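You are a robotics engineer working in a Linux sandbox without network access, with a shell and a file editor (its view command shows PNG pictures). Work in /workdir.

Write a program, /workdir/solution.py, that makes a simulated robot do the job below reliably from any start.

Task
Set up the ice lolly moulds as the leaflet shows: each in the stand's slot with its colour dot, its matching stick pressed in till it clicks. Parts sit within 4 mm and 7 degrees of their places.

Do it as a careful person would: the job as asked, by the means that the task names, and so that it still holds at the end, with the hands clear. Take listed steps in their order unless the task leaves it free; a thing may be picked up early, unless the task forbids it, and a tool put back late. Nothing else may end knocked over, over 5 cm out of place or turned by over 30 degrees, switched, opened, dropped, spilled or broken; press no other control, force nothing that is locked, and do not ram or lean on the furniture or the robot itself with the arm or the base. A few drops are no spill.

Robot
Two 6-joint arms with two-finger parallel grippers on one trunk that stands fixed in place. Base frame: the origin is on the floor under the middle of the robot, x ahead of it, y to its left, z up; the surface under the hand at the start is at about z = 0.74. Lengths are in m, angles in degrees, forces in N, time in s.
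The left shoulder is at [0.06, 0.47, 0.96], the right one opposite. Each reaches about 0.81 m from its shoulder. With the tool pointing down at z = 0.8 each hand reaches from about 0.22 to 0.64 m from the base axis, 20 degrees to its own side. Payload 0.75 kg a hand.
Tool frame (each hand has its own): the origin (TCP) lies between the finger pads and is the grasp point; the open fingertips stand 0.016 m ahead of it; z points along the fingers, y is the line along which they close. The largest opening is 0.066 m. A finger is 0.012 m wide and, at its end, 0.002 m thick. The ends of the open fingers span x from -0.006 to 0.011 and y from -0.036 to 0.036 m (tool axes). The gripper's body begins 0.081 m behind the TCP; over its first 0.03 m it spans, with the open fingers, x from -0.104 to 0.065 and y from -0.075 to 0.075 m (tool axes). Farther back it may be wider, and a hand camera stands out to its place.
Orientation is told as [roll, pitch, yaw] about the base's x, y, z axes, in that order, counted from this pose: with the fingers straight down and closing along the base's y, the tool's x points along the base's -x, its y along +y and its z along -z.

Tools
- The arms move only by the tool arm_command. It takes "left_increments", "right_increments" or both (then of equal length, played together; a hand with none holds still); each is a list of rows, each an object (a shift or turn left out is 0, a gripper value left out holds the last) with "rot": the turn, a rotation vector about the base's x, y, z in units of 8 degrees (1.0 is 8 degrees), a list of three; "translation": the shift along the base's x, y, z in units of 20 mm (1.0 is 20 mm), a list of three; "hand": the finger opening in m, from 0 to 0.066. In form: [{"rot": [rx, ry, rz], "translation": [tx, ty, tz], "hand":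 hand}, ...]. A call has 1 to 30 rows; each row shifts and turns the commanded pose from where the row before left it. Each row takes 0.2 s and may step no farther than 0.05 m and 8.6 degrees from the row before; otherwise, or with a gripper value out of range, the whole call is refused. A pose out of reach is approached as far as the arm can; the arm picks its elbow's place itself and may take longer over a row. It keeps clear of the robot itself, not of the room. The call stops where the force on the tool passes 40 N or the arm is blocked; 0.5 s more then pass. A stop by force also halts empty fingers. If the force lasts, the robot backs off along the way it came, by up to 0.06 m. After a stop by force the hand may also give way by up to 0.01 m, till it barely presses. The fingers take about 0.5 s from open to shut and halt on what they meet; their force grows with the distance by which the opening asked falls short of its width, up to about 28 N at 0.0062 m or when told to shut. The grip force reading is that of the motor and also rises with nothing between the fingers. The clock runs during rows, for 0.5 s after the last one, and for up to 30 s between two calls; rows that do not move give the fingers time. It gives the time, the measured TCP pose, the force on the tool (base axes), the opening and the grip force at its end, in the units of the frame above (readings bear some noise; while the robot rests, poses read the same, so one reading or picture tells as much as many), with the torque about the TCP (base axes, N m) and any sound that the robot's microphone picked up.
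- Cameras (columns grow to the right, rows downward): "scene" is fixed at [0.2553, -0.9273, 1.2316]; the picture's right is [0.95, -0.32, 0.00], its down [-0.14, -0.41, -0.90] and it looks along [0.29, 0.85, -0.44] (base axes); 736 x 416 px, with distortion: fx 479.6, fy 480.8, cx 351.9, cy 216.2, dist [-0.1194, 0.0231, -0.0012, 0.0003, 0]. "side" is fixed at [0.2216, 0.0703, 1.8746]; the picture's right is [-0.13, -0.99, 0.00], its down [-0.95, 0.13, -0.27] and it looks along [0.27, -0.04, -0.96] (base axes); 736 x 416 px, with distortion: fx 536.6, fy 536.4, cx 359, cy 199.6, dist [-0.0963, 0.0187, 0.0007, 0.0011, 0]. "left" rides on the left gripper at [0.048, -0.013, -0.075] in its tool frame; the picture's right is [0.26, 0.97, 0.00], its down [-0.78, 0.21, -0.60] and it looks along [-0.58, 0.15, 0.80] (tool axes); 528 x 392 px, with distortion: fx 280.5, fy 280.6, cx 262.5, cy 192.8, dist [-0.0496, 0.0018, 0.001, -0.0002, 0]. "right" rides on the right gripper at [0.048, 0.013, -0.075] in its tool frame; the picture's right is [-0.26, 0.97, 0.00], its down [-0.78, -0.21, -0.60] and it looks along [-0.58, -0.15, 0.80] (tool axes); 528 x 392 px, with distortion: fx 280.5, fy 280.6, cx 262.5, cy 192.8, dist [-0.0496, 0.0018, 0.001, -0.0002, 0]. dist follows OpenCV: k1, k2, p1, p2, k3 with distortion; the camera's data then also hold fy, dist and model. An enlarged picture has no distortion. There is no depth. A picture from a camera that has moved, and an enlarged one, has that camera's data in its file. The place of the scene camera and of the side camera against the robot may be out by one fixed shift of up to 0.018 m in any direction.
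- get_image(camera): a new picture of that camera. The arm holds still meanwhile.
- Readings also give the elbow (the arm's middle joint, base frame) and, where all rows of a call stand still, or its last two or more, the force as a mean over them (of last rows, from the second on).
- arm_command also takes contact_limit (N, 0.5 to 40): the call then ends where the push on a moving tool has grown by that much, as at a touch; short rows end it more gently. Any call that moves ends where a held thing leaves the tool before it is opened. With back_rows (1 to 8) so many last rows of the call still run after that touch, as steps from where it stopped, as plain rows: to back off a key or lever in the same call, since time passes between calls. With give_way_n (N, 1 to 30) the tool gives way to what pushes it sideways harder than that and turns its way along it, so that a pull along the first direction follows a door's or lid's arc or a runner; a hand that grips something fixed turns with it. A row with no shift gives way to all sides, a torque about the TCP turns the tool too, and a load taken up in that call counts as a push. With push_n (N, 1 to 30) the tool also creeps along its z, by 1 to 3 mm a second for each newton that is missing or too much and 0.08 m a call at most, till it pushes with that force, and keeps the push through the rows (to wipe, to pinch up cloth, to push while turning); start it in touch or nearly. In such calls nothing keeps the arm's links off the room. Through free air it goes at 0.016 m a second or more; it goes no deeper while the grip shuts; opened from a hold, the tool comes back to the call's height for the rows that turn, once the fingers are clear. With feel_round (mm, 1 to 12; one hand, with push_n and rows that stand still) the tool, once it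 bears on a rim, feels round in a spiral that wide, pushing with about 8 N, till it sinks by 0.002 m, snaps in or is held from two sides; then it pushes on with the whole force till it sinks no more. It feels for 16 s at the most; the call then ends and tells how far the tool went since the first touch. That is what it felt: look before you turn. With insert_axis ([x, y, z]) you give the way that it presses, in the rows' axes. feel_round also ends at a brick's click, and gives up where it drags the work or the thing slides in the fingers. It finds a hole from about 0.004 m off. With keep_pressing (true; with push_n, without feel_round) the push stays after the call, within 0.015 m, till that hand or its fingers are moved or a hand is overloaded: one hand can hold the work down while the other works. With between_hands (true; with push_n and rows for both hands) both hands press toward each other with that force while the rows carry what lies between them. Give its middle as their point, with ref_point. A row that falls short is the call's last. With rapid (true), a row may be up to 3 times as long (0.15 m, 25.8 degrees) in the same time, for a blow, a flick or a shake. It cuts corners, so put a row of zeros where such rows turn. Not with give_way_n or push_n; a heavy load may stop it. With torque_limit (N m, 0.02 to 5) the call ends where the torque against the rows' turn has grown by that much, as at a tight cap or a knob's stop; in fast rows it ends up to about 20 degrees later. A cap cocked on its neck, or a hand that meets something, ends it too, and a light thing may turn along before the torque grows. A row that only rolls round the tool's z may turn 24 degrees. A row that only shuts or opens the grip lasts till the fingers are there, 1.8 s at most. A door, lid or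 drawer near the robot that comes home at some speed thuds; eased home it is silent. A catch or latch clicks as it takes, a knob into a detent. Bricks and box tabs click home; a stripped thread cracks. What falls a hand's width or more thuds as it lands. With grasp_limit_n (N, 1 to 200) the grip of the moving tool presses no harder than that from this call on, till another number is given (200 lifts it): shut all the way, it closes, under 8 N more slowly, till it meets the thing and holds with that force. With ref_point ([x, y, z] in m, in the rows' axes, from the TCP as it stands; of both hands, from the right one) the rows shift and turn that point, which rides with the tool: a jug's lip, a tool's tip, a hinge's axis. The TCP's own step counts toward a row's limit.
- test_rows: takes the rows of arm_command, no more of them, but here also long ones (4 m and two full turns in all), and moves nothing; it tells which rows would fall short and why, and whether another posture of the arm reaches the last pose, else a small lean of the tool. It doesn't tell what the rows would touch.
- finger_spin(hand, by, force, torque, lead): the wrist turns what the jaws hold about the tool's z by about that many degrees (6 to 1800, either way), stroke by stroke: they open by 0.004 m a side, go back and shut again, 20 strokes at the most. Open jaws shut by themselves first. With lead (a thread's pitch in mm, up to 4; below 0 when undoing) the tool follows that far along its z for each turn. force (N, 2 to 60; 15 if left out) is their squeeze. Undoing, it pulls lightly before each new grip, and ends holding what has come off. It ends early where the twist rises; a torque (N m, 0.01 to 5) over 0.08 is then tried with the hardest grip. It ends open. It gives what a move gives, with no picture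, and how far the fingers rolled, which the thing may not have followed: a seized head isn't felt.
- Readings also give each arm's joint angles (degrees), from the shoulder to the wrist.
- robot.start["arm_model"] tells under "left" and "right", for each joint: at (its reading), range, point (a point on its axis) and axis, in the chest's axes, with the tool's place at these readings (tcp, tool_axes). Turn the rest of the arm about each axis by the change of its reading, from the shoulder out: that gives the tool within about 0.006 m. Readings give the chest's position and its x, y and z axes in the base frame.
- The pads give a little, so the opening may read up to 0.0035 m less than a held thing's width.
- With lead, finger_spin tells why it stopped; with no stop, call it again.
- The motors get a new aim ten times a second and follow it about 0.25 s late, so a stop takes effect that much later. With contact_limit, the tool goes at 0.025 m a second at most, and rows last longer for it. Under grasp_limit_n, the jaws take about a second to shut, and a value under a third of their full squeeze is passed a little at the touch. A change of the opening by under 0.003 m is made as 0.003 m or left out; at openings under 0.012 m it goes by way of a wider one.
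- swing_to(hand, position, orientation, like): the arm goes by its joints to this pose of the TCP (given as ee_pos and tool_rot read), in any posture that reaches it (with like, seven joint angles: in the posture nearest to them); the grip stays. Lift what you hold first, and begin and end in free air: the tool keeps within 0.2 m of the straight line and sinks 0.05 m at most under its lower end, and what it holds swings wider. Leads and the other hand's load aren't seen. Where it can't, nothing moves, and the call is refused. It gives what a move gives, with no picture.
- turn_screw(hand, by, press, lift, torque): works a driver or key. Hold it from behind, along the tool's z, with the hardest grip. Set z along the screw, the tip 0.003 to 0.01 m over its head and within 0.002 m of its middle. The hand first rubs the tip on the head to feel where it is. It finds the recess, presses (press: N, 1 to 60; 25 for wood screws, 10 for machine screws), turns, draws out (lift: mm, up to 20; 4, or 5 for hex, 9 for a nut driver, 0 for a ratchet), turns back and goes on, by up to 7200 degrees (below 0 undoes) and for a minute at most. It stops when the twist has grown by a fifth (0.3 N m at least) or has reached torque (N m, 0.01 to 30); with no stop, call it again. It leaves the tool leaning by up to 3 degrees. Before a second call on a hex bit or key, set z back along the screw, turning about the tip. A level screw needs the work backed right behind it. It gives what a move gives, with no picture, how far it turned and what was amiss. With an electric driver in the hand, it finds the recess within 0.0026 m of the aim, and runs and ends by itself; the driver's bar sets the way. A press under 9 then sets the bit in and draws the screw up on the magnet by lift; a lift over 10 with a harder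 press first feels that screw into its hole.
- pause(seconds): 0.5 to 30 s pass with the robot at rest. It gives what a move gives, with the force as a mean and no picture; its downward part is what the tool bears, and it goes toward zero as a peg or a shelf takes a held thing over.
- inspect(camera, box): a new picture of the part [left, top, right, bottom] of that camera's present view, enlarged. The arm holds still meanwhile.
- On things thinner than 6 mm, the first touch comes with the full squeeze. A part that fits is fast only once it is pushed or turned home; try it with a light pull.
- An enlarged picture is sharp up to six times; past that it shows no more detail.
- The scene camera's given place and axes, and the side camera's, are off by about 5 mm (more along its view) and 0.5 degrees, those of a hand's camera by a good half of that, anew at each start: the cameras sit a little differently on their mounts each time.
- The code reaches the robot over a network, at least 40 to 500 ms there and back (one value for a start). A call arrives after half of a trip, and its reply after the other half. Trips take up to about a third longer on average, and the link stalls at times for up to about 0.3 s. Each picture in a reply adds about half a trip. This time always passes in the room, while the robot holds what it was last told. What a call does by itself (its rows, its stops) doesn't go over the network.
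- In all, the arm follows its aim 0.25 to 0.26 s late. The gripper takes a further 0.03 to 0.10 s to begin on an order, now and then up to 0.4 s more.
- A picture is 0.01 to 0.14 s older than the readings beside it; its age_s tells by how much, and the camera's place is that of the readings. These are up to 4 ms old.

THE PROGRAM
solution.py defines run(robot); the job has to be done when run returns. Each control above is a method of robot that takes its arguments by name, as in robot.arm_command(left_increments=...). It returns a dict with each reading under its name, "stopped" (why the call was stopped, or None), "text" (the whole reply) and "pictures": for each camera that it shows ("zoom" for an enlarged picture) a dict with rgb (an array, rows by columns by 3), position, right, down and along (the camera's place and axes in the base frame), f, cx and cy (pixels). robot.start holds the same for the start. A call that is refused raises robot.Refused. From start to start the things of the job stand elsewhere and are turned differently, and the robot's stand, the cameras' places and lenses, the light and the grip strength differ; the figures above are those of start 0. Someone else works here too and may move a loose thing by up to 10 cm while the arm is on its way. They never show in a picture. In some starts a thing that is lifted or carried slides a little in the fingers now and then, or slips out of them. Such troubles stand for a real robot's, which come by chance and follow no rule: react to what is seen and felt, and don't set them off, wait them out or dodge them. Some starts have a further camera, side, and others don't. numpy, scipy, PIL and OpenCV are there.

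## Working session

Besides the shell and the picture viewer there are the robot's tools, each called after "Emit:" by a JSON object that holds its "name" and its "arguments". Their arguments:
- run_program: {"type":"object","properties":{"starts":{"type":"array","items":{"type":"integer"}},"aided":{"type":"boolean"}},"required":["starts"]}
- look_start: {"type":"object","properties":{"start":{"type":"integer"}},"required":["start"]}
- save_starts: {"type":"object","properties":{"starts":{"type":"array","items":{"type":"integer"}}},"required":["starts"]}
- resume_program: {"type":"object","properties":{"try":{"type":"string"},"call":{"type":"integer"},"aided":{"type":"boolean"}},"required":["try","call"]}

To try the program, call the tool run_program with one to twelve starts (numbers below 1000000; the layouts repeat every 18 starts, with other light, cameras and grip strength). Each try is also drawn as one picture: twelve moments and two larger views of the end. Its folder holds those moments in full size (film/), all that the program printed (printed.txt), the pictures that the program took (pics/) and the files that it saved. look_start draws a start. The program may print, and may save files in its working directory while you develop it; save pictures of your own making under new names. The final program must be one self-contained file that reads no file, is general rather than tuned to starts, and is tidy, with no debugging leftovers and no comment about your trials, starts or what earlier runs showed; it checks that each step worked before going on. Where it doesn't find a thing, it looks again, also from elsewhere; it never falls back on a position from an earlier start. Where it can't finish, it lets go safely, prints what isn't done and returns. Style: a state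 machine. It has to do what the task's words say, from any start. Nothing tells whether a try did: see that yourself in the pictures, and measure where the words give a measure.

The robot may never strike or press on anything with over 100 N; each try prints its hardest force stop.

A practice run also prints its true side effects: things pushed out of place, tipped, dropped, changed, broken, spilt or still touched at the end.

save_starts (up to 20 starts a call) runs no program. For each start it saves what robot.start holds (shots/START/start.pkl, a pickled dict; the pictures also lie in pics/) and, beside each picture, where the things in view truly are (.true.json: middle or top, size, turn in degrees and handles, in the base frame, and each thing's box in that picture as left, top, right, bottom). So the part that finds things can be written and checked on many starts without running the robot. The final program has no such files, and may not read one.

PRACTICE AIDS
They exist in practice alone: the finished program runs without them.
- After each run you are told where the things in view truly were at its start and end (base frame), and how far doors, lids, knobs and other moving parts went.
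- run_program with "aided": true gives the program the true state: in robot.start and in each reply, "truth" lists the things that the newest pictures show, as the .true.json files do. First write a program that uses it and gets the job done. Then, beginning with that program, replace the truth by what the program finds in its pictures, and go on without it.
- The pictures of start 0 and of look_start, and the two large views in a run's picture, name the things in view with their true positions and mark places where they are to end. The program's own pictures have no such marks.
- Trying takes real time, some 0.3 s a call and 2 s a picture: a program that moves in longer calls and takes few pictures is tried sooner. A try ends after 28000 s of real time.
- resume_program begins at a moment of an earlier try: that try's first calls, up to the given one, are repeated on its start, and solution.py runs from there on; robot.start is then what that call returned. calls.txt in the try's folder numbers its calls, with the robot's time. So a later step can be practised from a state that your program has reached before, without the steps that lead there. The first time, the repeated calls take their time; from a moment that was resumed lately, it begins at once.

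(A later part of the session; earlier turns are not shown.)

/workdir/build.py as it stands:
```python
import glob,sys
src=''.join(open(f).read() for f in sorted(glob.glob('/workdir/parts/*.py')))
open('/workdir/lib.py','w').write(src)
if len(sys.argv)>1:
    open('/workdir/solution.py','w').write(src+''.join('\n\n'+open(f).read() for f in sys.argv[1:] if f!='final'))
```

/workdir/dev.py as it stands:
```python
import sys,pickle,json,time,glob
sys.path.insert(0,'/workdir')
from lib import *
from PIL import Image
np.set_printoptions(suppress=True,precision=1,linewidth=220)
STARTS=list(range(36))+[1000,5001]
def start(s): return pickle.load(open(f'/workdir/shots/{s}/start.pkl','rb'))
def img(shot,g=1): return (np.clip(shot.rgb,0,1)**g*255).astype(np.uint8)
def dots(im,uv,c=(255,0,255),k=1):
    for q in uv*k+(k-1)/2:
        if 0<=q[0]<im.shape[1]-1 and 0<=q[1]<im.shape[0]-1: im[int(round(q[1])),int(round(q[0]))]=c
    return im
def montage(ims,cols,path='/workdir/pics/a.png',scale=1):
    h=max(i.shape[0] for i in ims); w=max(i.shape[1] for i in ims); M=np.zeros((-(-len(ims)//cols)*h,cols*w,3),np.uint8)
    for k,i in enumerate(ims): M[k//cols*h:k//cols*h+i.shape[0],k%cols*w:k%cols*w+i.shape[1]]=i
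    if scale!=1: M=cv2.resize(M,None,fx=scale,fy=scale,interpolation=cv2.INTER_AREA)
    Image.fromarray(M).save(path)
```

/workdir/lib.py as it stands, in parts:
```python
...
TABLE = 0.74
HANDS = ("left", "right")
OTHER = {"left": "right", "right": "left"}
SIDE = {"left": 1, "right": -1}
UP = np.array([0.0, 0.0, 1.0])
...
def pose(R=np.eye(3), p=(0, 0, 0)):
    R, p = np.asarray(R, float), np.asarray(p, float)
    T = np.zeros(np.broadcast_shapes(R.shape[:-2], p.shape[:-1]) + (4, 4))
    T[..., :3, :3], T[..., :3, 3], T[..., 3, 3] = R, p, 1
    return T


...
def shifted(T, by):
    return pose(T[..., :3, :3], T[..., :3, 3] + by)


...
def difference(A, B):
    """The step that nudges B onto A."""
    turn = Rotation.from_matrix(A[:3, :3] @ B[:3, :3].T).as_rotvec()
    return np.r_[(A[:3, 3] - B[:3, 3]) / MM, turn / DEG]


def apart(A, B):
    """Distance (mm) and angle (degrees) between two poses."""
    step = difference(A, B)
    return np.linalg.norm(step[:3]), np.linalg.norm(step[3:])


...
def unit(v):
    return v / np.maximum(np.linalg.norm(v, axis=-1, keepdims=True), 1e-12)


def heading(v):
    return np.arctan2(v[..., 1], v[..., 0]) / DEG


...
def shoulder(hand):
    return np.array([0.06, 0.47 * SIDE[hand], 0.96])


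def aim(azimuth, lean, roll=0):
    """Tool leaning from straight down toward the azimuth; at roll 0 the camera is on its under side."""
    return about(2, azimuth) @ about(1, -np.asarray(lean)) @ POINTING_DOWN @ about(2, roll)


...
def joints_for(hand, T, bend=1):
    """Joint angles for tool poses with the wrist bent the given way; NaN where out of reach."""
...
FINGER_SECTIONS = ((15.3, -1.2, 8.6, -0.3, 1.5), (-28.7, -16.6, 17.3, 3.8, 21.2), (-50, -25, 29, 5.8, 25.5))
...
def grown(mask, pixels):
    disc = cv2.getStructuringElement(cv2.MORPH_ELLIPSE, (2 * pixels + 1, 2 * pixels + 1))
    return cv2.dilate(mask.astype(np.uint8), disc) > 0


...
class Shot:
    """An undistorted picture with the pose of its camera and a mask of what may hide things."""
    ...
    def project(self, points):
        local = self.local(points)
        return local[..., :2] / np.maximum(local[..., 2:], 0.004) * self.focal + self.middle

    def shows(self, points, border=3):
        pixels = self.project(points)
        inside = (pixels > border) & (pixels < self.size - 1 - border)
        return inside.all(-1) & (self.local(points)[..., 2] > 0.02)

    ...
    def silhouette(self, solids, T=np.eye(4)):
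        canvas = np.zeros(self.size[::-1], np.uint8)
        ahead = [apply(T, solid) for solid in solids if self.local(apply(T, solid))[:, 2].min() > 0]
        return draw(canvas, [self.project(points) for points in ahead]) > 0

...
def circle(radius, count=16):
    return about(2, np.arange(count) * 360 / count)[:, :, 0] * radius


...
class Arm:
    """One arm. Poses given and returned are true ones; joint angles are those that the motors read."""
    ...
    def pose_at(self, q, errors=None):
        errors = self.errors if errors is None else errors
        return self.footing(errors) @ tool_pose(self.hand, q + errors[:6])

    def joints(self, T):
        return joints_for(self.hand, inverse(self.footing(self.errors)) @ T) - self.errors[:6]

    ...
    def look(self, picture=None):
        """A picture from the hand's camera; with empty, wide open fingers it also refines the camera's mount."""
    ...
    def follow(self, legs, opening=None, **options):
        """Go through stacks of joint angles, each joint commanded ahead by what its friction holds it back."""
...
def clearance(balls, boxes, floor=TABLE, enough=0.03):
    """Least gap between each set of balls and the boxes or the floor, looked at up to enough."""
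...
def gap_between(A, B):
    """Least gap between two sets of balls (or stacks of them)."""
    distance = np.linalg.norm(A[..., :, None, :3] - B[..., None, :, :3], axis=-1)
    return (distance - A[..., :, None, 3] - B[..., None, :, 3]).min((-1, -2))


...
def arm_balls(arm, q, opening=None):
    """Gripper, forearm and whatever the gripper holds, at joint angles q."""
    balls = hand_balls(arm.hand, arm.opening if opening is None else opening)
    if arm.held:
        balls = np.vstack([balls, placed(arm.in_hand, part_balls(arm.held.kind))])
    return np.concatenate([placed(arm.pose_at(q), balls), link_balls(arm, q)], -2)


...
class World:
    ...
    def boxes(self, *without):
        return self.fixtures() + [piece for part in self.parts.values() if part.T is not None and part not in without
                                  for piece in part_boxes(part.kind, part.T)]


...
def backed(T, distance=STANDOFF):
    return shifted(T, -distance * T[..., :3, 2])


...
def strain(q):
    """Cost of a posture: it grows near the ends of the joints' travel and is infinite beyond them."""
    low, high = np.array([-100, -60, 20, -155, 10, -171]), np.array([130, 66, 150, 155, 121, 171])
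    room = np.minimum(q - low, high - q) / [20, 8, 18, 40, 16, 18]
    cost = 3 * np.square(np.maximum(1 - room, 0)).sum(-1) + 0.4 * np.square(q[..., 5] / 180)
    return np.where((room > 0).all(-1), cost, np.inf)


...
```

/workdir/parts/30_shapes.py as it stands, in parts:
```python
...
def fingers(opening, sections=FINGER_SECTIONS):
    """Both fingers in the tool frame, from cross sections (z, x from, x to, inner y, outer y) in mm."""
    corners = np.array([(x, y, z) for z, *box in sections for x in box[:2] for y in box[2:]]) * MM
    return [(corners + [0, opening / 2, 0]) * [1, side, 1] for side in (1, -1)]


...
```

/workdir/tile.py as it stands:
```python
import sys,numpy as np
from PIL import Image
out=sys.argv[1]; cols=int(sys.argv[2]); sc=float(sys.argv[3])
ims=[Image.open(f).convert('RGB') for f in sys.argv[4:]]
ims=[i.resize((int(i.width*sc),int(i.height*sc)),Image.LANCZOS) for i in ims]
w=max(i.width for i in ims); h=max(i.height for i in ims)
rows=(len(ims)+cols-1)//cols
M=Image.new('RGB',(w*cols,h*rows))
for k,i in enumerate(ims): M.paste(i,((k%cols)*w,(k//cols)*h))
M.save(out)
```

```bash
cd /workdir && cat > t12.py <<'E'
from dev import *
r=start(3); arm=Arm(None.__class__ and type('R',(),{'start':r}),'left')
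sh=Shot(r['pictures']['left']); sh.T=arm.given_mount
free=~grown(sh.silhouette(fingers(.066,FINGER_SECTIONS[:2]))|((sh.value<.25)&(np.arange(392)[:,None]>150)),8)
X,Y=np.meshgrid(np.arange(.26,.77,.025),np.arange(-.02,.63,.025)); P=np.c_[X.ravel(),Y.ravel(),np.full(X.size,.765)]
P=P[~((P[:,0]>.68)&(P[:,1]<.2))]
off=np.r_[circle(.045,6),[[0,0,0]]]
C=[]
for x,y,z,az,lean,roll in itertools.product(np.arange(.2,.66,.06),np.arange(.05,.56,.1),(1.02,1.1),(-45,-20,0),(-20,-10,0,15,30,45),(-135,-90,-45,0,45,90,135)):
    T=pose(aim(az,lean,roll),(x,y,z)); q=arm.joints(T)
    if not strain(q)<1.2 or (x>.58 and z<1.05): continue
    sh.T=T@arm.given_mount; Q=P[:,None]+off; uv=sh.project(Q); ok=sh.shows(Q,4)
    ok&=free[np.clip(uv[...,1].astype(int),0,391),np.clip(uv[...,0].astype(int),0,527)]
    d=sh.T[:3,3]-P; n=np.linalg.norm(d,axis=1); good=ok.all(1)&(n<.56)&(d[:,2]/n>.72)
    # the far strip must be seen from above or beyond
    w=np.where((P[:,0]>.58)&(P[:,0]<.72)&(d[:,0]/d[:,2]<-.3),.3,1.)
    C.append(((round(x,2),round(y,2),z,az,lean,roll),good*w,q))
print(len(C)); G=np.array([c[1] for c in C]); val=lambda s:(1-.25**s).sum(-1)
best=None; rng=np.random.default_rng(0)
for N in (5,6):
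  best=None
  for t in range(12):
    sel=list(rng.integers(len(C),size=N))
    for it in range(4):
        for k in range(N): sel[k]=int(val(G[[s for j,s in enumerate(sel) if j!=k]].sum(0)+G).argmax())
    v=val(G[sel].sum(0))
    if best is None or v>best[0]: best=(v,sel)
  s=G[best[1]].sum(0); print(N,best[0]/len(P),(s==0).mean(),(s<1).mean(),(s>=2).mean())
  for k in best[1]: print('  ',tuple(map(float,C[k][0])),C[k][2],(G[k]>0).mean().round(2))
E
python t12.py
```

```text
7816
5 0.7915096385982373 0.06274509803921569 0.07450980392156863 0.4627450980392157
   (0.62, 0.25, 1.1, -20.0, 30.0, -135.0) [ 21.7  34.3  36.4  -0.9  79.3 136.7] 0.3
   (0.32, 0.35, 1.1, -45.0, 45.0, -135.0) [  7.2 -38.2 126.6  31.   57.4  88.3] 0.37
   (0.56, 0.25, 1.1, -45.0, 30.0, 135.0) [  19.2   20.    60.1   13.2   72.9 -161.7] 0.25
   (0.56, 0.45, 1.1, 0.0, 30.0, -135.0) [  2.9   8.1  77.2  -1.6  64.7 138.2] 0.27
   (0.26, 0.25, 1.1, -45.0, 45.0, -135.0) [ 50.2 -39.3 127.2  -5.   47.3 142.1] 0.34
6 0.8469321800193981 0.01764705882352941 0.050980392156862744 0.5686274509803921
   (0.32, 0.05, 1.1, -45.0, 30.0, -135.0) [ 61.5   7.4  78.1  -9.   65.7 153.1] 0.26
   (0.56, 0.25, 1.1, -20.0, 45.0, -135.0) [ 25.1   8.9  82.3  -5.1  44.1 142.3] 0.29
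   (0.32, 0.35, 1.1, -45.0, 45.0, -135.0) [  7.2 -38.2 126.6  31.   57.4  88.3] 0.37
   (0.62, 0.35, 1.1, 0.0, 30.0, -135.0) [ 14.6  25.5  51.4  -7.5  74.  149.8] 0.29
   (0.56, 0.45, 1.1, 0.0, 30.0, -135.0) [  2.9   8.1  77.2  -1.6  64.7 138.2] 0.27
   (0.38, 0.15, 1.1, -45.0, 30.0, -135.0) [ 45.   -1.3  89.1   0.   62.2 135. ] 0.35
```

```bash
cd /workdir && cat > parts/75_travel.py <<'E'


# ---------------------------------------------------------------- getting about

class Setback(Exception):
    """A step did not work; the state machine tries it anew."""


def home_of(arm):
    return arm.joints(pose(aim(-20 * SIDE[arm.hand], 20), (0.33, 0.40 * SIDE[arm.hand], 1.05)))


def joint_leg(arm, start, end):
    """Joint angles on the straight way between two postures, about one row apart."""
    tools = arm.pose_at(np.linspace(start, end, 9))
    steps = np.array([apart(A, B) for A, B in zip(tools, tools[1:])]).max(0) * 8
    count = int(max(steps[0] / 40, steps[1] / 7.5, np.abs(end - start).max() / 9)) + 1
    return np.linspace(start, end, count + 1)[1:]


class Navigator:
    """Finds and follows ways through free air."""

    def __init__(self, world, arms):
        self.world, self.arms = world, arms

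    def gaps(self, arm, q, opening=None):
        """Gap between the arm at joint angles q and everything else, the other arm included."""
        balls, other = arm_balls(arm, q, opening), self.arms[OTHER[arm.hand]]
        gaps = clearance(balls, self.world.boxes(arm.held, other.held), TABLE, 0.04)
        near = np.linalg.norm(arm.pose_at(q)[..., :3, 3] - other.T[:3, 3], axis=-1) < 0.55
        if near.any():
            gaps[near] = np.minimum(gaps[near], gap_between(balls[near][..., ::2, :], arm_balls(other, other.q)[::2]))
        return gaps

    def exits(self, arm, q):
        """Postures through which the arm might leave this one."""
        T = arm.pose_at(q)
        inward = unit((shoulder(arm.hand) - T[:3, 3]) * [1, 1, 0])
        poses = [shifted(T, 0.05 * UP), shifted(backed(T, 0.06), 0.02 * UP), shifted(T, 0.12 * UP + 0.02 * inward),
                 shifted(backed(T, 0.07), 0.09 * UP), shifted(T, 0.2 * UP + 0.08 * inward)]
        options = arm.joints(np.array(poses))
        return [q] + [option for option in options if np.isfinite(strain(option)) and np.abs(option - q).max() < 70]

    def route(self, arm, goal):
        ends = self.gaps(arm, np.array([arm.q, goal]))
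        places = arm.pose_at(np.array([arm.q, goal]))[:, :3, 3]
        spare = {}

        def room(start, end):
            key = (start.tobytes(), end.tobytes())
            if key not in spare:
                q = np.linspace(start, end, 2 * len(joint_leg(arm, start, end)) + 3)
                away = np.linalg.norm(arm.pose_at(q)[:, None, :3, 3] - places, axis=-1)
                wanted = np.minimum((ends - 0.003 + 0.15 * away).min(1), 0.025)
                spare[key] = (self.gaps(arm, q) - wanted).min()
            return spare[key]

        ways = [[arm.q, out, *via, into, goal] for via in ([], [home_of(arm)])
                for out in self.exits(arm, arm.q) for into in self.exits(arm, goal)]
        ways = [[(a, b) for a, b in zip(way, way[1:]) if a is not b] for way in ways]
        ways.sort(key=lambda way: sum(np.abs(b - a).max() + 5 for a, b in way))
        for tolerance in (0, 0.012):
            for way in ways:
                if all(room(a, b) > -tolerance for a, b in way):
                    return [joint_leg(arm, a, b) for a, b in way]
        raise Setback(f"the {arm.hand} arm finds no free way")

    def travel(self, arm, goal, **options):
        """Go to a posture or a tool pose."""
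        goal = arm.joints(goal) if goal.ndim == 2 else goal
        if np.isnan(goal).any():
            raise Setback(f"the {arm.hand} arm cannot reach there")
        arm.follow(self.route(arm, goal), **options)

    def park(self, arm):
        if np.abs(arm.q - home_of(arm)).max() > 6:
            self.travel(arm, home_of(arm))

    def viewpoints(self, arm, target, distances, rolls=range(-135, 136, 45), leans=range(0, 61, 15)):
        """Postures from which the hand's camera has the target above its fingertips, and their costs."""
        toward = heading(target - shoulder(arm.hand))
        R = np.array([aim(toward + swing, lean, roll) for swing in (-50, -25, 0, 25, 50) for lean in leans
                      for roll in rolls])
        sight = R @ arm.mount[:3, :3] @ unit(np.array([0, -0.38, 1]))
        eyes = target - np.array(distances)[:, None, None] * sight
        q = arm.joints(pose(R, eyes - R @ arm.mount[:3, 3])).reshape(-1, 6)
        costs = strain(q) + np.abs(q - arm.q).max(-1) / 120 + 0.5 * np.repeat(np.arange(len(distances)), len(R))
        able = np.isfinite(costs)
        q, eyes, costs = q[able], eyes.reshape(-1, 3)[able], costs[able]
        return q, eyes, costs + np.where(self.gaps(arm, q) > 0.03, 0, np.inf)
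E
cat > exp_log.py <<'E'
import pickle,time
LOG=[]
np.set_printoptions(suppress=True,precision=1,linewidth=200)
class Rec:
    def __init__(s,robot): s.r=robot; s.start=robot.start; s.Refused=robot.Refused; s.last=robot.start; LOG.append(('start',{},robot.start))
    def __getattr__(s,n):
        f=getattr(s.r,n)
        def g(**k):
            r=f(**k); LOG.append((n,k,r))
            if 'left_ee_pos' in r: s.last=r
            return r
        return g
def dump(): pickle.dump(LOG,open('log.pkl','wb'))
def extra(r): return [l for l in r['text'].split('\n') if not any(l.startswith(p) for p in ('left_','right_','chest','t:','left joints','right joints'))]
E
cat > exp7.py <<'E'
SURVEY=((0.32,0.35,-45,45,-135),(0.56,0.45,0,30,-135),(0.62,0.35,0,30,-135),(0.56,0.25,-20,45,-135),(0.38,0.15,-45,30,-135),(0.32,0.05,-45,30,-135))
def run(robot):
    R=Rec(robot); arms={h:Arm(R,h) for h in HANDS}
    try:
        for h in HANDS: arms[h].look(robot.start['pictures'][h])
        def go(arm,q): arm.follow([joint_leg(arm,arm.q,q)])
        go(arms['right'],home_of(arms['right']))
        st=np.array([t for t in robot.start['truth'] if t['name']=='lolly stand'][0]['centre'])+[0,0,.022]
        for h in HANDS:
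            arm=arms[h]; s=SIDE[h]
            go(arm,home_of(arm))
            for x,y,az,lean,roll in SURVEY:
                T=pose(aim(az*s,lean,roll*s),(x,y*s,1.1)); go(arm,arm.joints(T)); e=difference(arm.T,T); arm.look()
            for dy,az,lean,roll,d in ((.03,-10,30,-90,.27),(.05,-15,25,0,.25),(.0,-55,45,20,.25)):
                Rm=aim(az*s,lean,roll*s); T=pose(Rm,st+[0,dy*s,0]-d*(Rm@arm.mount[:3,:3]@unit(np.array([0,-.42,1])))-Rm@arm.mount[:3,3])
                T[2,3]=max(T[2,3],.91); q=arm.joints(T)
                if np.isfinite(strain(q)): go(arm,q); e=difference(arm.T,T); arm.look()
                else: print('skip',h,az,q)
            go(arm,home_of(arm))
    finally: dump()
E
python build.py exp_log.py exp7.py; python -c "import solution"
```

```text
(no output)
```

Emit:
{"name": "run_program", "arguments": {"starts": [18,19], "aided": true}}

```text
start 18: the program ran to its end; ended at 63 s after 43 calls; force stops 0; side effects: none; picture: runs/011_start18/film.png
truly, at the start (base frame, m): lolly stand middle [0.493, -0.052, 0.762], turned -91.0 degrees; red lolly mould middle [0.463, 0.357, 0.785], turned -90.0 degrees; orange lolly mould middle [0.474, 0.241, 0.785], turned -135.0 degrees; yellow lolly mould middle [0.549, 0.421, 0.777], turned -172.0 degrees; green lolly mould middle [0.701, 0.262, 0.754], turned 180.0 degrees; blue lolly mould middle [0.29, 0.108, 0.777], turned 174.0 degrees; purple lolly mould middle [0.565, 0.305, 0.785], turned 1.0 degrees; red lolly stick middle [0.398, -0.21, 0.76], turned -54.0 degrees; orange lolly stick middle [0.679, -0.333, 0.759], turned 162.0 degrees; yellow lolly stick middle [0.44, -0.354, 0.768], turned 1.0 degrees; green lolly stick middle [0.681, -0.425, 0.759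], turned -148.0 degrees; blue lolly stick middle [0.399, -0.445, 0.759], turned 22.0 degrees; purple lolly stick middle [0.58, -0.202, 0.76], turned 37.0 degrees; square white board middle [0.545, 0.25, 0.744], turned -90.0 degrees; grey drainer middle [0.539, -0.353, 0.771], turned -91.0 degrees
truly, at the end (base frame, m): lolly stand middle [0.493, -0.052, 0.762], turned -91.0 degrees; red lolly mould middle [0.463, 0.357, 0.785], turned -90.0 degrees; orange lolly mould middle [0.474, 0.241, 0.785], turned -135.0 degrees; yellow lolly mould middle [0.549, 0.421, 0.777], turned -172.0 degrees; green lolly mould middle [0.701, 0.262, 0.754], turned 180.0 degrees; blue lolly mould middle [0.29, 0.108, 0.777], turned 174.0 degrees; purple lolly mould middle [0.565, 0.305, 0.785], turned 1.0 degrees; red lolly stick middle [0.398, -0.21, 0.76], turned -54.0 degrees; orange lolly stick middle [0.679, -0.333, 0.759], turned 162.0 degrees; yellow lolly stick middle [0.44, -0.354, 0.768], turned 1.0 degrees; green lolly stick middle [0.681, -0.425, 0.759], turned -148.0 degrees; blue lolly stick middle [0.399, -0.445, 0.759], turned 22.0 degrees; purple lolly stick middle [0.58, -0.202, 0.76], turned 37.0 degrees; grey drainer middle [0.539, -0.353, 0.771], turned -91.0 degrees; white cake box right side middle [0.368, 0.599, 0.741], turned to -0.0 degrees (shut 90.0, open 0.0); white cake box right front ear middle [0.261, 0.6, 0.741], turned to -0.0 degrees (shut 90.0, open 0.0)
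truly, parts that move: white cake box right side turns from 90 (shut) to 0 (open) degrees: -0 at the start, -0 to -0 on the way, -0 at the end; white cake box right front ear turns from 90 (shut) to 0 (open) degrees: -0 at the start, -0 to -0 on the way, -0 at the end; white cake box right lid wing turns from 90 (shut) to 0 (open) degrees: 0 at the start, 0 to 0 on the way, 0 at the end; white cake box right back ear turns from 90 (shut) to 0 (open) degrees: 0 at the start, 0 to 0 on the way, 0 at the end

start 19: the program ran to its end; ended at 77 s after 43 calls; force stops 0; side effects: none; picture: runs/011_start19/film.png
truly, at the start (base frame, m): lolly stand middle [0.482, 0.05, 0.762], turned -92.0 degrees; red lolly mould middle [0.579, 0.437, 0.785], turned -39.0 degrees; orange lolly mould middle [0.447, 0.343, 0.785], turned 60.0 degrees; yellow lolly mould middle [0.596, 0.264, 0.785], turned -24.0 degrees; green lolly mould middle [0.628, 0.544, 0.777], turned -109.0 degrees; blue lolly mould middle [0.373, 0.202, 0.777], turned -138.0 degrees; purple lolly mould middle [0.744, 0.35, 0.777], turned 133.0 degrees; red lolly stick middle [0.422, -0.175, 0.768], turned 83.0 degrees; orange lolly stick middle [0.386, -0.267, 0.759], turned 14.0 degrees; yellow lolly stick middle [0.668, -0.257, 0.759], turned 149.0 degrees; green lolly stick middle [0.628, -0.377, 0.76], turned -97.0 degrees; blue lolly stick middle [0.499, -0.396, 0.768], turned -86.0 degrees; purple lolly stick middle [0.604, -0.117, 0.764], turned 34.0 degrees; grey drainer middle [0.526, -0.251, 0.771], turned -88.0 degrees; square white board middle [0.533, 0.352, 0.744], turned -87.0 degrees
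truly, at the end (base frame, m): lolly stand middle [0.482, 0.05, 0.762], turned -92.0 degrees; red lolly mould middle [0.579, 0.437, 0.785], turned -39.0 degrees; orange lolly mould middle [0.447, 0.343, 0.785], turned 60.0 degrees; yellow lolly mould middle [0.596, 0.264, 0.785], turned -24.0 degrees; green lolly mould middle [0.628, 0.544, 0.777], turned -109.0 degrees; blue lolly mould middle [0.373, 0.202, 0.777], turned -138.0 degrees; purple lolly mould middle [0.744, 0.35, 0.777], turned 133.0 degrees; red lolly stick middle [0.422, -0.175, 0.768], turned 83.0 degrees; orange lolly stick middle [0.386, -0.267, 0.759], turned 14.0 degrees; yellow lolly stick middle [0.668, -0.257, 0.759], turned 149.0 degrees; green lolly stick middle [0.628, -0.377, 0.76], turned -97.0 degrees; blue lolly stick middle [0.499, -0.396, 0.768], turned -86.0 degrees; purple lolly stick middle [0.604, -0.117, 0.764], turned 34.0 degrees; folded orange t-shirt middle [0.505, -0.525, 0.771], turned -89.0 degrees; folded grey t-shirt middle [0.515, -0.521, 0.75], turned -91.0 degrees; square white board middle [0.533, 0.352, 0.744], turned -87.0 degrees
truly, parts that move: white cake box right side turns from 90 (shut) to 0 (open) degrees: -0 at the start, -0 to -0 on the way, -0 at the end; white cake box right front ear turns from 90 (shut) to 0 (open) degrees: -0 at the start, -0 to -0 on the way, -0 at the end
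```

```bash
cd /workdir && cat runs/011_start1[89]/printed.txt; python tile.py pics/a.png 5 0.6 $(ls runs/011_start19/pics/*_left.png runs/011_start19/pics/*_right.png | grep -v 000_)
```

```text
(no output)
```

View /workdir/pics/a.png

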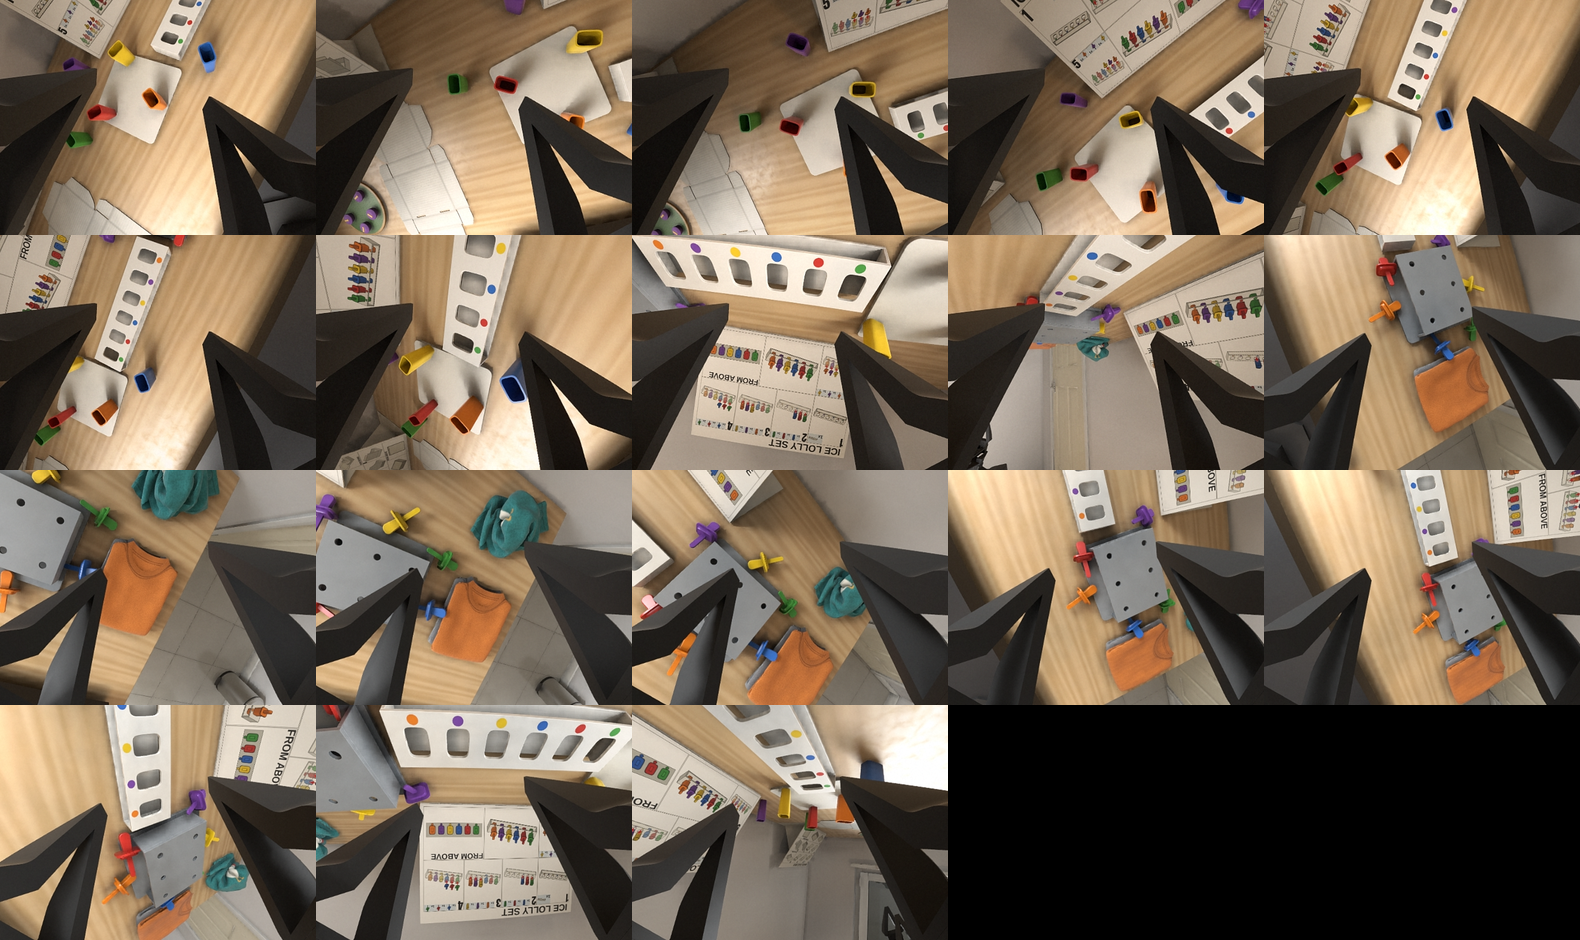

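```bash
cd /workdir && sed -i 's/(0.38,0.15,-45,30,-135),(0.32,0.05,-45,30,-135))/(0.52,0.08,-45,45,-135),(0.38,0.15,-45,30,-135),(0.32,0.05,-45,30,-135))/; s/,(.0,-55,45,20,.25))/,(.05,-30,30,30,.28))/' exp7.py && python build.py exp_log.py exp7.py && python -c "
from dev import *
print(joints_for('left',pose(aim(-45,45,-135),(.52,.08,1.1))))"
```

```text
[ 38.9  21.   64.7   5.7  49.6 126.9]
```

Emit:
{"name": "run_program", "arguments": {"starts": [20,21,22,23,24,25], "aided": true}}

```text
start 20: the program ran to its end; ended at 68 s after 47 calls; force stops 0; side effects: none; picture: runs/012_start20/film.png
truly, at the start (base frame, m): lolly stand middle [0.495, 0.05, 0.762], turned -90.0 degrees; red lolly mould middle [0.514, 0.304, 0.785], turned 66.0 degrees; orange lolly mould middle [0.307, 0.369, 0.777], turned -68.0 degrees; yellow lolly mould middle [0.596, 0.325, 0.785], turned 51.0 degrees; green lolly mould middle [0.635, 0.406, 0.785], turned 151.0 degrees; blue lolly mould middle [0.567, 0.546, 0.777], turned 99.0 degrees; purple lolly mould middle [0.568, 0.203, 0.777], turned -4.0 degrees; red lolly stick middle [0.688, -0.285, 0.76], turned -75.0 degrees; orange lolly stick middle [0.407, -0.284, 0.76], turned 139.0 degrees; yellow lolly stick middle [0.663, -0.383, 0.759], turned 168.0 degrees; green lolly stick middle [0.414, -0.196, 0.759], turned 0.0 degrees; blue lolly stick middle [0.628, -0.111, 0.759], turned -49.0 degrees; purple lolly stick middle [0.537, -0.389, 0.76], turned 171.0 degrees; square white board middle [0.545, 0.35, 0.744], turned -90.0 degrees; grey drainer middle [0.542, -0.252, 0.771], turned -94.0 degrees; lolly leaflet middle [0.78, 0.034, 0.873], turned -94.0 degrees
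truly, at the end (base frame, m): lolly stand middle [0.495, 0.05, 0.762], turned -90.0 degrees; red lolly mould middle [0.514, 0.304, 0.785], turned 66.0 degrees; orange lolly mould middle [0.307, 0.369, 0.777], turned -68.0 degrees; yellow lolly mould middle [0.596, 0.325, 0.785], turned 51.0 degrees; green lolly mould middle [0.635, 0.406, 0.785], turned 151.0 degrees; blue lolly mould middle [0.567, 0.546, 0.777], turned 99.0 degrees; purple lolly mould middle [0.568, 0.203, 0.777], turned -4.0 degrees; red lolly stick middle [0.688, -0.285, 0.76], turned -75.0 degrees; orange lolly stick middle [0.407, -0.284, 0.76], turned 139.0 degrees; yellow lolly stick middle [0.663, -0.383, 0.759], turned 168.0 degrees; green lolly stick middle [0.414, -0.196, 0.759], turned 0.0 degrees; blue lolly stick middle [0.628, -0.111, 0.759], turned -49.0 degrees; purple lolly stick middle [0.537, -0.389, 0.76], turned 171.0 degrees; folded orange t-shirt middle [0.484, -0.523, 0.771], turned -92.0 degrees; folded grey t-shirt middle [0.494, -0.523, 0.75], turned -95.0 degrees; square white board middle [0.545, 0.35, 0.744], turned -90.0 degrees
truly, parts that move: white cake box right side turns from 90 (shut) to 0 (open) degrees: -0 at the start, -0 to -0 on the way, -0 at the end; white cake box right front ear turns from 90 (shut) to 0 (open) degrees: -0 at the start, -0 to -0 on the way, -0 at the end

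start 21: the program ran to its end; ended at 63 s after 47 calls; force stops 0; side effects: none; picture: runs/012_start21/film.png
truly, at the start (base frame, m): lolly stand middle [0.495, 0.05, 0.762], turned -90.0 degrees; red lolly mould middle [0.439, 0.535, 0.777], turned 100.0 degrees; orange lolly mould middle [0.371, 0.342, 0.754], turned -162.0 degrees; yellow lolly mould middle [0.623, 0.359, 0.785], turned 107.0 degrees; green lolly mould middle [0.576, 0.211, 0.777], turned 105.0 degrees; blue lolly mould middle [0.689, 0.5, 0.777], turned -170.0 degrees; purple lolly mould middle [0.382, 0.259, 0.754], turned 172.0 degrees; red lolly stick middle [0.439, -0.188, 0.768], turned -110.0 degrees; orange lolly stick middle [0.438, -0.39, 0.758], turned 91.0 degrees; yellow lolly stick middle [0.578, -0.048, 0.767], turned -3.0 degrees; green lolly stick middle [0.652, -0.276, 0.768], turned -149.0 degrees; blue lolly stick middle [0.459, -0.258, 0.768], turned 31.0 degrees; purple lolly stick middle [0.521, -0.359, 0.803], turned -29.0 degrees; square white board middle [0.545, 0.35, 0.744], turned -90.0 degrees; grey drainer middle [0.545, -0.25, 0.771], turned -90.0 degrees
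truly, at the end (base frame, m): lolly stand middle [0.495, 0.05, 0.762], turned -90.0 degrees; red lolly mould middle [0.439, 0.535, 0.777], turned 100.0 degrees; orange lolly mould middle [0.371, 0.342, 0.754], turned -162.0 degrees; yellow lolly mould middle [0.623, 0.359, 0.785], turned 107.0 degrees; green lolly mould middle [0.576, 0.211, 0.777], turned 105.0 degrees; blue lolly mould middle [0.689, 0.5, 0.777], turned -170.0 degrees; purple lolly mould middle [0.382, 0.259, 0.754], turned 172.0 degrees; red lolly stick middle [0.439, -0.188, 0.768], turned -110.0 degrees; orange lolly stick middle [0.438, -0.39, 0.758], turned 91.0 degrees; yellow lolly stick middle [0.578, -0.048, 0.767], turned -3.0 degrees; green lolly stick middle [0.652, -0.276, 0.768], turned -149.0 degrees; blue lolly stick middle [0.459, -0.258, 0.768], turned 31.0 degrees; purple lolly stick middle [0.521, -0.359, 0.803], turned -29.0 degrees; folded orange t-shirt middle [0.505, -0.525, 0.771], turned -89.0 degrees; folded grey t-shirt middle [0.515, -0.521, 0.75], turned -91.0 degrees; square white board middle [0.545, 0.35, 0.744], turned -90.0 degrees
truly, parts that move: white cake box right side turns from 90 (shut) to 0 (open) degrees: -0 at the start, -0 to -0 on the way, -0 at the end; white cake box right front ear turns from 90 (shut) to 0 (open) degrees: -0 at the start, -0 to -0 on the way, -0 at the end

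start 22: the program ran to its end; ended at 71 s after 47 calls; force stops 0; side effects: none; picture: runs/012_start22/film.png
truly, at the start (base frame, m): lolly stand middle [0.495, -0.05, 0.762], turned -90.0 degrees; red lolly mould middle [0.689, 0.254, 0.754], turned -27.0 degrees; orange lolly mould middle [0.593, 0.41, 0.777], turned 156.0 degrees; yellow lolly mould middle [0.555, 0.176, 0.785], turned -144.0 degrees; green lolly mould middle [0.545, 0.416, 0.762], turned -20.0 degrees; blue lolly mould middle [0.368, 0.158, 0.754], turned -159.0 degrees; purple lolly mould middle [0.372, 0.327, 0.754], turned -39.0 degrees; red lolly stick middle [0.399, -0.175, 0.76], turned -61.0 degrees; orange lolly stick middle [0.614, -0.128, 0.76], turned -9.0 degrees; yellow lolly stick middle [0.402, -0.273, 0.76], turned 127.0 degrees; green lolly stick middle [0.465, -0.503, 0.76], turned 155.0 degrees; blue lolly stick middle [0.618, -0.395, 0.768], turned -165.0 degrees; purple lolly stick middle [0.674, -0.339, 0.759], turned -165.0 degrees; square white board middle [0.529, 0.247, 0.744], turned -91.0 degrees; grey drainer middle [0.545, -0.35, 0.771], turned -90.0 degrees
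truly, at the end (base frame, m): lolly stand middle [0.495, -0.05, 0.762], turned -90.0 degrees; red lolly mould middle [0.689, 0.254, 0.754], turned -27.0 degrees; orange lolly mould middle [0.593, 0.41, 0.777], turned 156.0 degrees; yellow lolly mould middle [0.555, 0.176, 0.785], turned -144.0 degrees; green lolly mould middle [0.545, 0.416, 0.762], turned -20.0 degrees; blue lolly mould middle [0.368, 0.158, 0.754], turned -159.0 degrees; purple lolly mould middle [0.372, 0.327, 0.754], turned -39.0 degrees; red lolly stick middle [0.399, -0.175, 0.76], turned -61.0 degrees; orange lolly stick middle [0.614, -0.128, 0.76], turned -9.0 degrees; yellow lolly stick middle [0.402, -0.273, 0.76], turned 127.0 degrees; green lolly stick middle [0.465, -0.503, 0.76], turned 155.0 degrees; blue lolly stick middle [0.618, -0.395, 0.768], turned -165.0 degrees; purple lolly stick middle [0.674, -0.339, 0.759], turned -165.0 degrees; grey drainer middle [0.545, -0.35, 0.771], turned -90.0 degrees; white cake box right side middle [0.368, 0.599, 0.741], turned to -0.0 degrees (shut 90.0, open 0.0); white cake box right front ear middle [0.261, 0.599, 0.741], turned to -0.0 degrees (shut 90.0, open 0.0)
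truly, parts that move: white cake box right side turns from 90 (shut) to 0 (open) degrees: -0 at the start, -0 to -0 on the way, -0 at the end; white cake box right front ear turns from 90 (shut) to 0 (open) degrees: -0 at the start, -0 to -0 on the way, -0 at the end; white cake box right lid wing turns from 90 (shut) to 0 (open) degrees: 0 at the start, 0 to 0 on the way, 0 at the end; white cake box right back ear turns from 90 (shut) to 0 (open) degrees: 0 at the start, 0 to 0 on the way, 0 at the end

start 23: the program ran to its end; ended at 69 s after 47 calls; force stops 0; side effects: none; picture: runs/012_start23/film.png
truly, at the start (base frame, m): lolly stand middle [0.456, -0.053, 0.762], turned -82.0 degrees; red lolly mould middle [0.58, 0.189, 0.785], turned 25.0 degrees; orange lolly mould middle [0.618, 0.103, 0.777], turned -73.0 degrees; yellow lolly mould middle [0.452, 0.173, 0.785], turned 93.0 degrees; green lolly mould middle [0.33, 0.158, 0.777], turned -126.0 degrees; blue lolly mould middle [0.312, 0.304, 0.777], turned -148.0 degrees; purple lolly mould middle [0.446, 0.446, 0.777], turned 72.0 degrees; red lolly stick middle [0.687, -0.335, 0.76], turned -70.0 degrees; orange lolly stick middle [0.555, -0.028, 0.76], turned 37.0 degrees; yellow lolly stick middle [0.44, -0.496, 0.76], turned 140.0 degrees; green lolly stick middle [0.402, -0.356, 0.76], turned -158.0 degrees; blue lolly stick middle [0.498, -0.362, 0.804], turned -91.0 degrees; purple lolly stick middle [0.677, -0.466, 0.76], turned 19.0 degrees; grey drainer middle [0.546, -0.363, 0.771], turned -91.0 degrees; square white board middle [0.545, 0.25, 0.744], turned -90.0 degrees
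truly, at the end (base frame, m): lolly stand middle [0.456, -0.053, 0.762], turned -82.0 degrees; red lolly mould middle [0.58, 0.189, 0.785], turned 25.0 degrees; orange lolly mould middle [0.618, 0.103, 0.777], turned -73.0 degrees; yellow lolly mould middle [0.452, 0.173, 0.785], turned 93.0 degrees; green lolly mould middle [0.33, 0.158, 0.777], turned -126.0 degrees; blue lolly mould middle [0.312, 0.304, 0.777], turned -148.0 degrees; purple lolly mould middle [0.446, 0.446, 0.777], turned 72.0 degrees; red lolly stick middle [0.687, -0.335, 0.76], turned -70.0 degrees; orange lolly stick middle [0.555, -0.028, 0.76], turned 37.0 degrees; yellow lolly stick middle [0.44, -0.496, 0.76], turned 140.0 degrees; green lolly stick middle [0.402, -0.356, 0.76], turned -158.0 degrees; blue lolly stick middle [0.498, -0.362, 0.804], turned -91.0 degrees; purple lolly stick middle [0.677, -0.466, 0.76], turned 19.0 degrees; grey drainer middle [0.546, -0.363, 0.771], turned -91.0 degrees; white cake box right side middle [0.368, 0.599, 0.741], turned to -0.0 degrees (shut 90.0, open 0.0); white cake box right front ear middle [0.261, 0.599, 0.741], turned to -0.0 degrees (shut 90.0, open 0.0)
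truly, parts that move: white cake box right side turns from 90 (shut) to 0 (open) degrees: -0 at the start, -0 to -0 on the way, -0 at the end; white cake box right front ear turns from 90 (shut) to 0 (open) degrees: -0 at the start, -0 to -0 on the way, -0 at the end; white cake box right lid wing turns from 90 (shut) to 0 (open) degrees: 0 at the start, 0 to 0 on the way, 0 at the end; white cake box right back ear turns from 90 (shut) to 0 (open) degrees: 0 at the start, 0 to 0 on the way, 0 at the end

start 24: the program ran to its end; ended at 72 s after 47 calls; force stops 0; side effects: none; picture: runs/012_start24/film.png
truly, at the start (base frame, m): lolly stand middle [0.486, 0.054, 0.762], turned -90.0 degrees; red lolly mould middle [0.477, 0.371, 0.785], turned -45.0 degrees; orange lolly mould middle [0.419, 0.51, 0.777], turned 112.0 degrees; yellow lolly mould middle [0.457, 0.296, 0.785], turned 115.0 degrees; green lolly mould middle [0.689, 0.483, 0.754], turned 53.0 degrees; blue lolly mould middle [0.748, 0.407, 0.777], turned -39.0 degrees; purple lolly mould middle [0.534, 0.264, 0.785], turned -122.0 degrees; red lolly stick middle [0.577, -0.039, 0.76], turned 158.0 degrees; orange lolly stick middle [0.402, -0.303, 0.76], turned -135.0 degrees; yellow lolly stick middle [0.558, -0.399, 0.76], turned -25.0 degrees; green lolly stick middle [0.383, -0.112, 0.76], turned 157.0 degrees; blue lolly stick middle [0.441, -0.195, 0.768], turned 4.0 degrees; purple lolly stick middle [0.638, -0.336, 0.768], turned -124.0 degrees; grey drainer middle [0.535, -0.246, 0.771], turned -90.0 degrees
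truly, at the end (base frame, m): lolly stand middle [0.486, 0.054, 0.762], turned -90.0 degrees; red lolly mould middle [0.477, 0.371, 0.785], turned -45.0 degrees; orange lolly mould middle [0.419, 0.51, 0.777], turned 112.0 degrees; yellow lolly mould middle [0.457, 0.296, 0.785], turned 115.0 degrees; green lolly mould middle [0.689, 0.483, 0.754], turned 53.0 degrees; blue lolly mould middle [0.748, 0.407, 0.777], turned -39.0 degrees; purple lolly mould middle [0.534, 0.264, 0.785], turned -122.0 degrees; red lolly stick middle [0.577, -0.039, 0.76], turned 158.0 degrees; orange lolly stick middle [0.402, -0.303, 0.76], turned -135.0 degrees; yellow lolly stick middle [0.558, -0.399, 0.76], turned -25.0 degrees; green lolly stick middle [0.383, -0.112, 0.76], turned 157.0 degrees; blue lolly stick middle [0.441, -0.195, 0.768], turned 4.0 degrees; purple lolly stick middle [0.638, -0.336, 0.768], turned -124.0 degrees; folded orange t-shirt middle [0.505, -0.525, 0.771], turned -89.0 degrees; folded grey t-shirt middle [0.515, -0.521, 0.75], turned -91.0 degrees; square white board middle [0.545, 0.35, 0.744], turned -90.0 degrees
truly, parts that move: white cake box right side turns from 90 (shut) to 0 (open) degrees: -0 at the start, -0 to -0 on the way, -0 at the end; white cake box right front ear turns from 90 (shut) to 0 (open) degrees: -0 at the start, -0 to -0 on the way, -0 at the end

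start 25: the program ran to its end; ended at 74 s after 47 calls; force stops 0; side effects: none; picture: runs/012_start25/film.png
truly, at the start (base frame, m): lolly stand middle [0.494, 0.046, 0.762], turned -88.0 degrees; red lolly mould middle [0.615, 0.584, 0.777], turned -120.0 degrees; orange lolly mould middle [0.606, 0.342, 0.785], turned -124.0 degrees; yellow lolly mould middle [0.38, 0.459, 0.777], turned -48.0 degrees; green lolly mould middle [0.646, 0.511, 0.754], turned 83.0 degrees; blue lolly mould middle [0.55, 0.254, 0.785], turned 96.0 degrees; purple lolly mould middle [0.386, 0.28, 0.754], turned 0.0 degrees; red lolly stick middle [0.638, -0.294, 0.768], turned -121.0 degrees; orange lolly stick middle [0.421, -0.19, 0.76], turned 174.0 degrees; yellow lolly stick middle [0.421, -0.303, 0.76], turned 163.0 degrees; green lolly stick middle [0.595, -0.097, 0.759], turned -80.0 degrees; blue lolly stick middle [0.558, -0.383, 0.764], turned -158.0 degrees; purple lolly stick middle [0.578, 0.032, 0.76], turned 151.0 degrees; grey drainer middle [0.545, -0.25, 0.771], turned -90.0 degrees; square white board middle [0.545, 0.35, 0.744], turned -90.0 degrees; lolly leaflet middle [0.785, 0.05, 0.873], turned -90.0 degrees
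truly, at the end (base frame, m): lolly stand middle [0.494, 0.046, 0.762], turned -88.0 degrees; red lolly mould middle [0.615, 0.584, 0.777], turned -120.0 degrees; orange lolly mould middle [0.606, 0.342, 0.785], turned -124.0 degrees; yellow lolly mould middle [0.38, 0.459, 0.777], turned -48.0 degrees; green lolly mould middle [0.646, 0.511, 0.754], turned 83.0 degrees; blue lolly mould middle [0.55, 0.254, 0.785], turned 96.0 degrees; purple lolly mould middle [0.386, 0.28, 0.754], turned 0.0 degrees; red lolly stick middle [0.638, -0.294, 0.768], turned -121.0 degrees; orange lolly stick middle [0.421, -0.19, 0.76], turned 174.0 degrees; yellow lolly stick middle [0.421, -0.303, 0.76], turned 163.0 degrees; green lolly stick middle [0.595, -0.097, 0.759], turned -80.0 degrees; blue lolly stick middle [0.558, -0.383, 0.764], turned -158.0 degrees; purple lolly stick middle [0.578, 0.032, 0.76], turned 151.0 degrees; folded orange t-shirt middle [0.505, -0.525, 0.771], turned -89.0 degrees; folded grey t-shirt middle [0.515, -0.521, 0.75], turned -91.0 degrees; square white board middle [0.545, 0.35, 0.744], turned -90.0 degrees
truly, parts that move: white cake box right side turns from 90 (shut) to 0 (open) degrees: -0 at the start, -0 to -0 on the way, -0 at the end; white cake box right front ear turns from 90 (shut) to 0 (open) degrees: -0 at the start, -0 to -0 on the way, -0 at the end
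```

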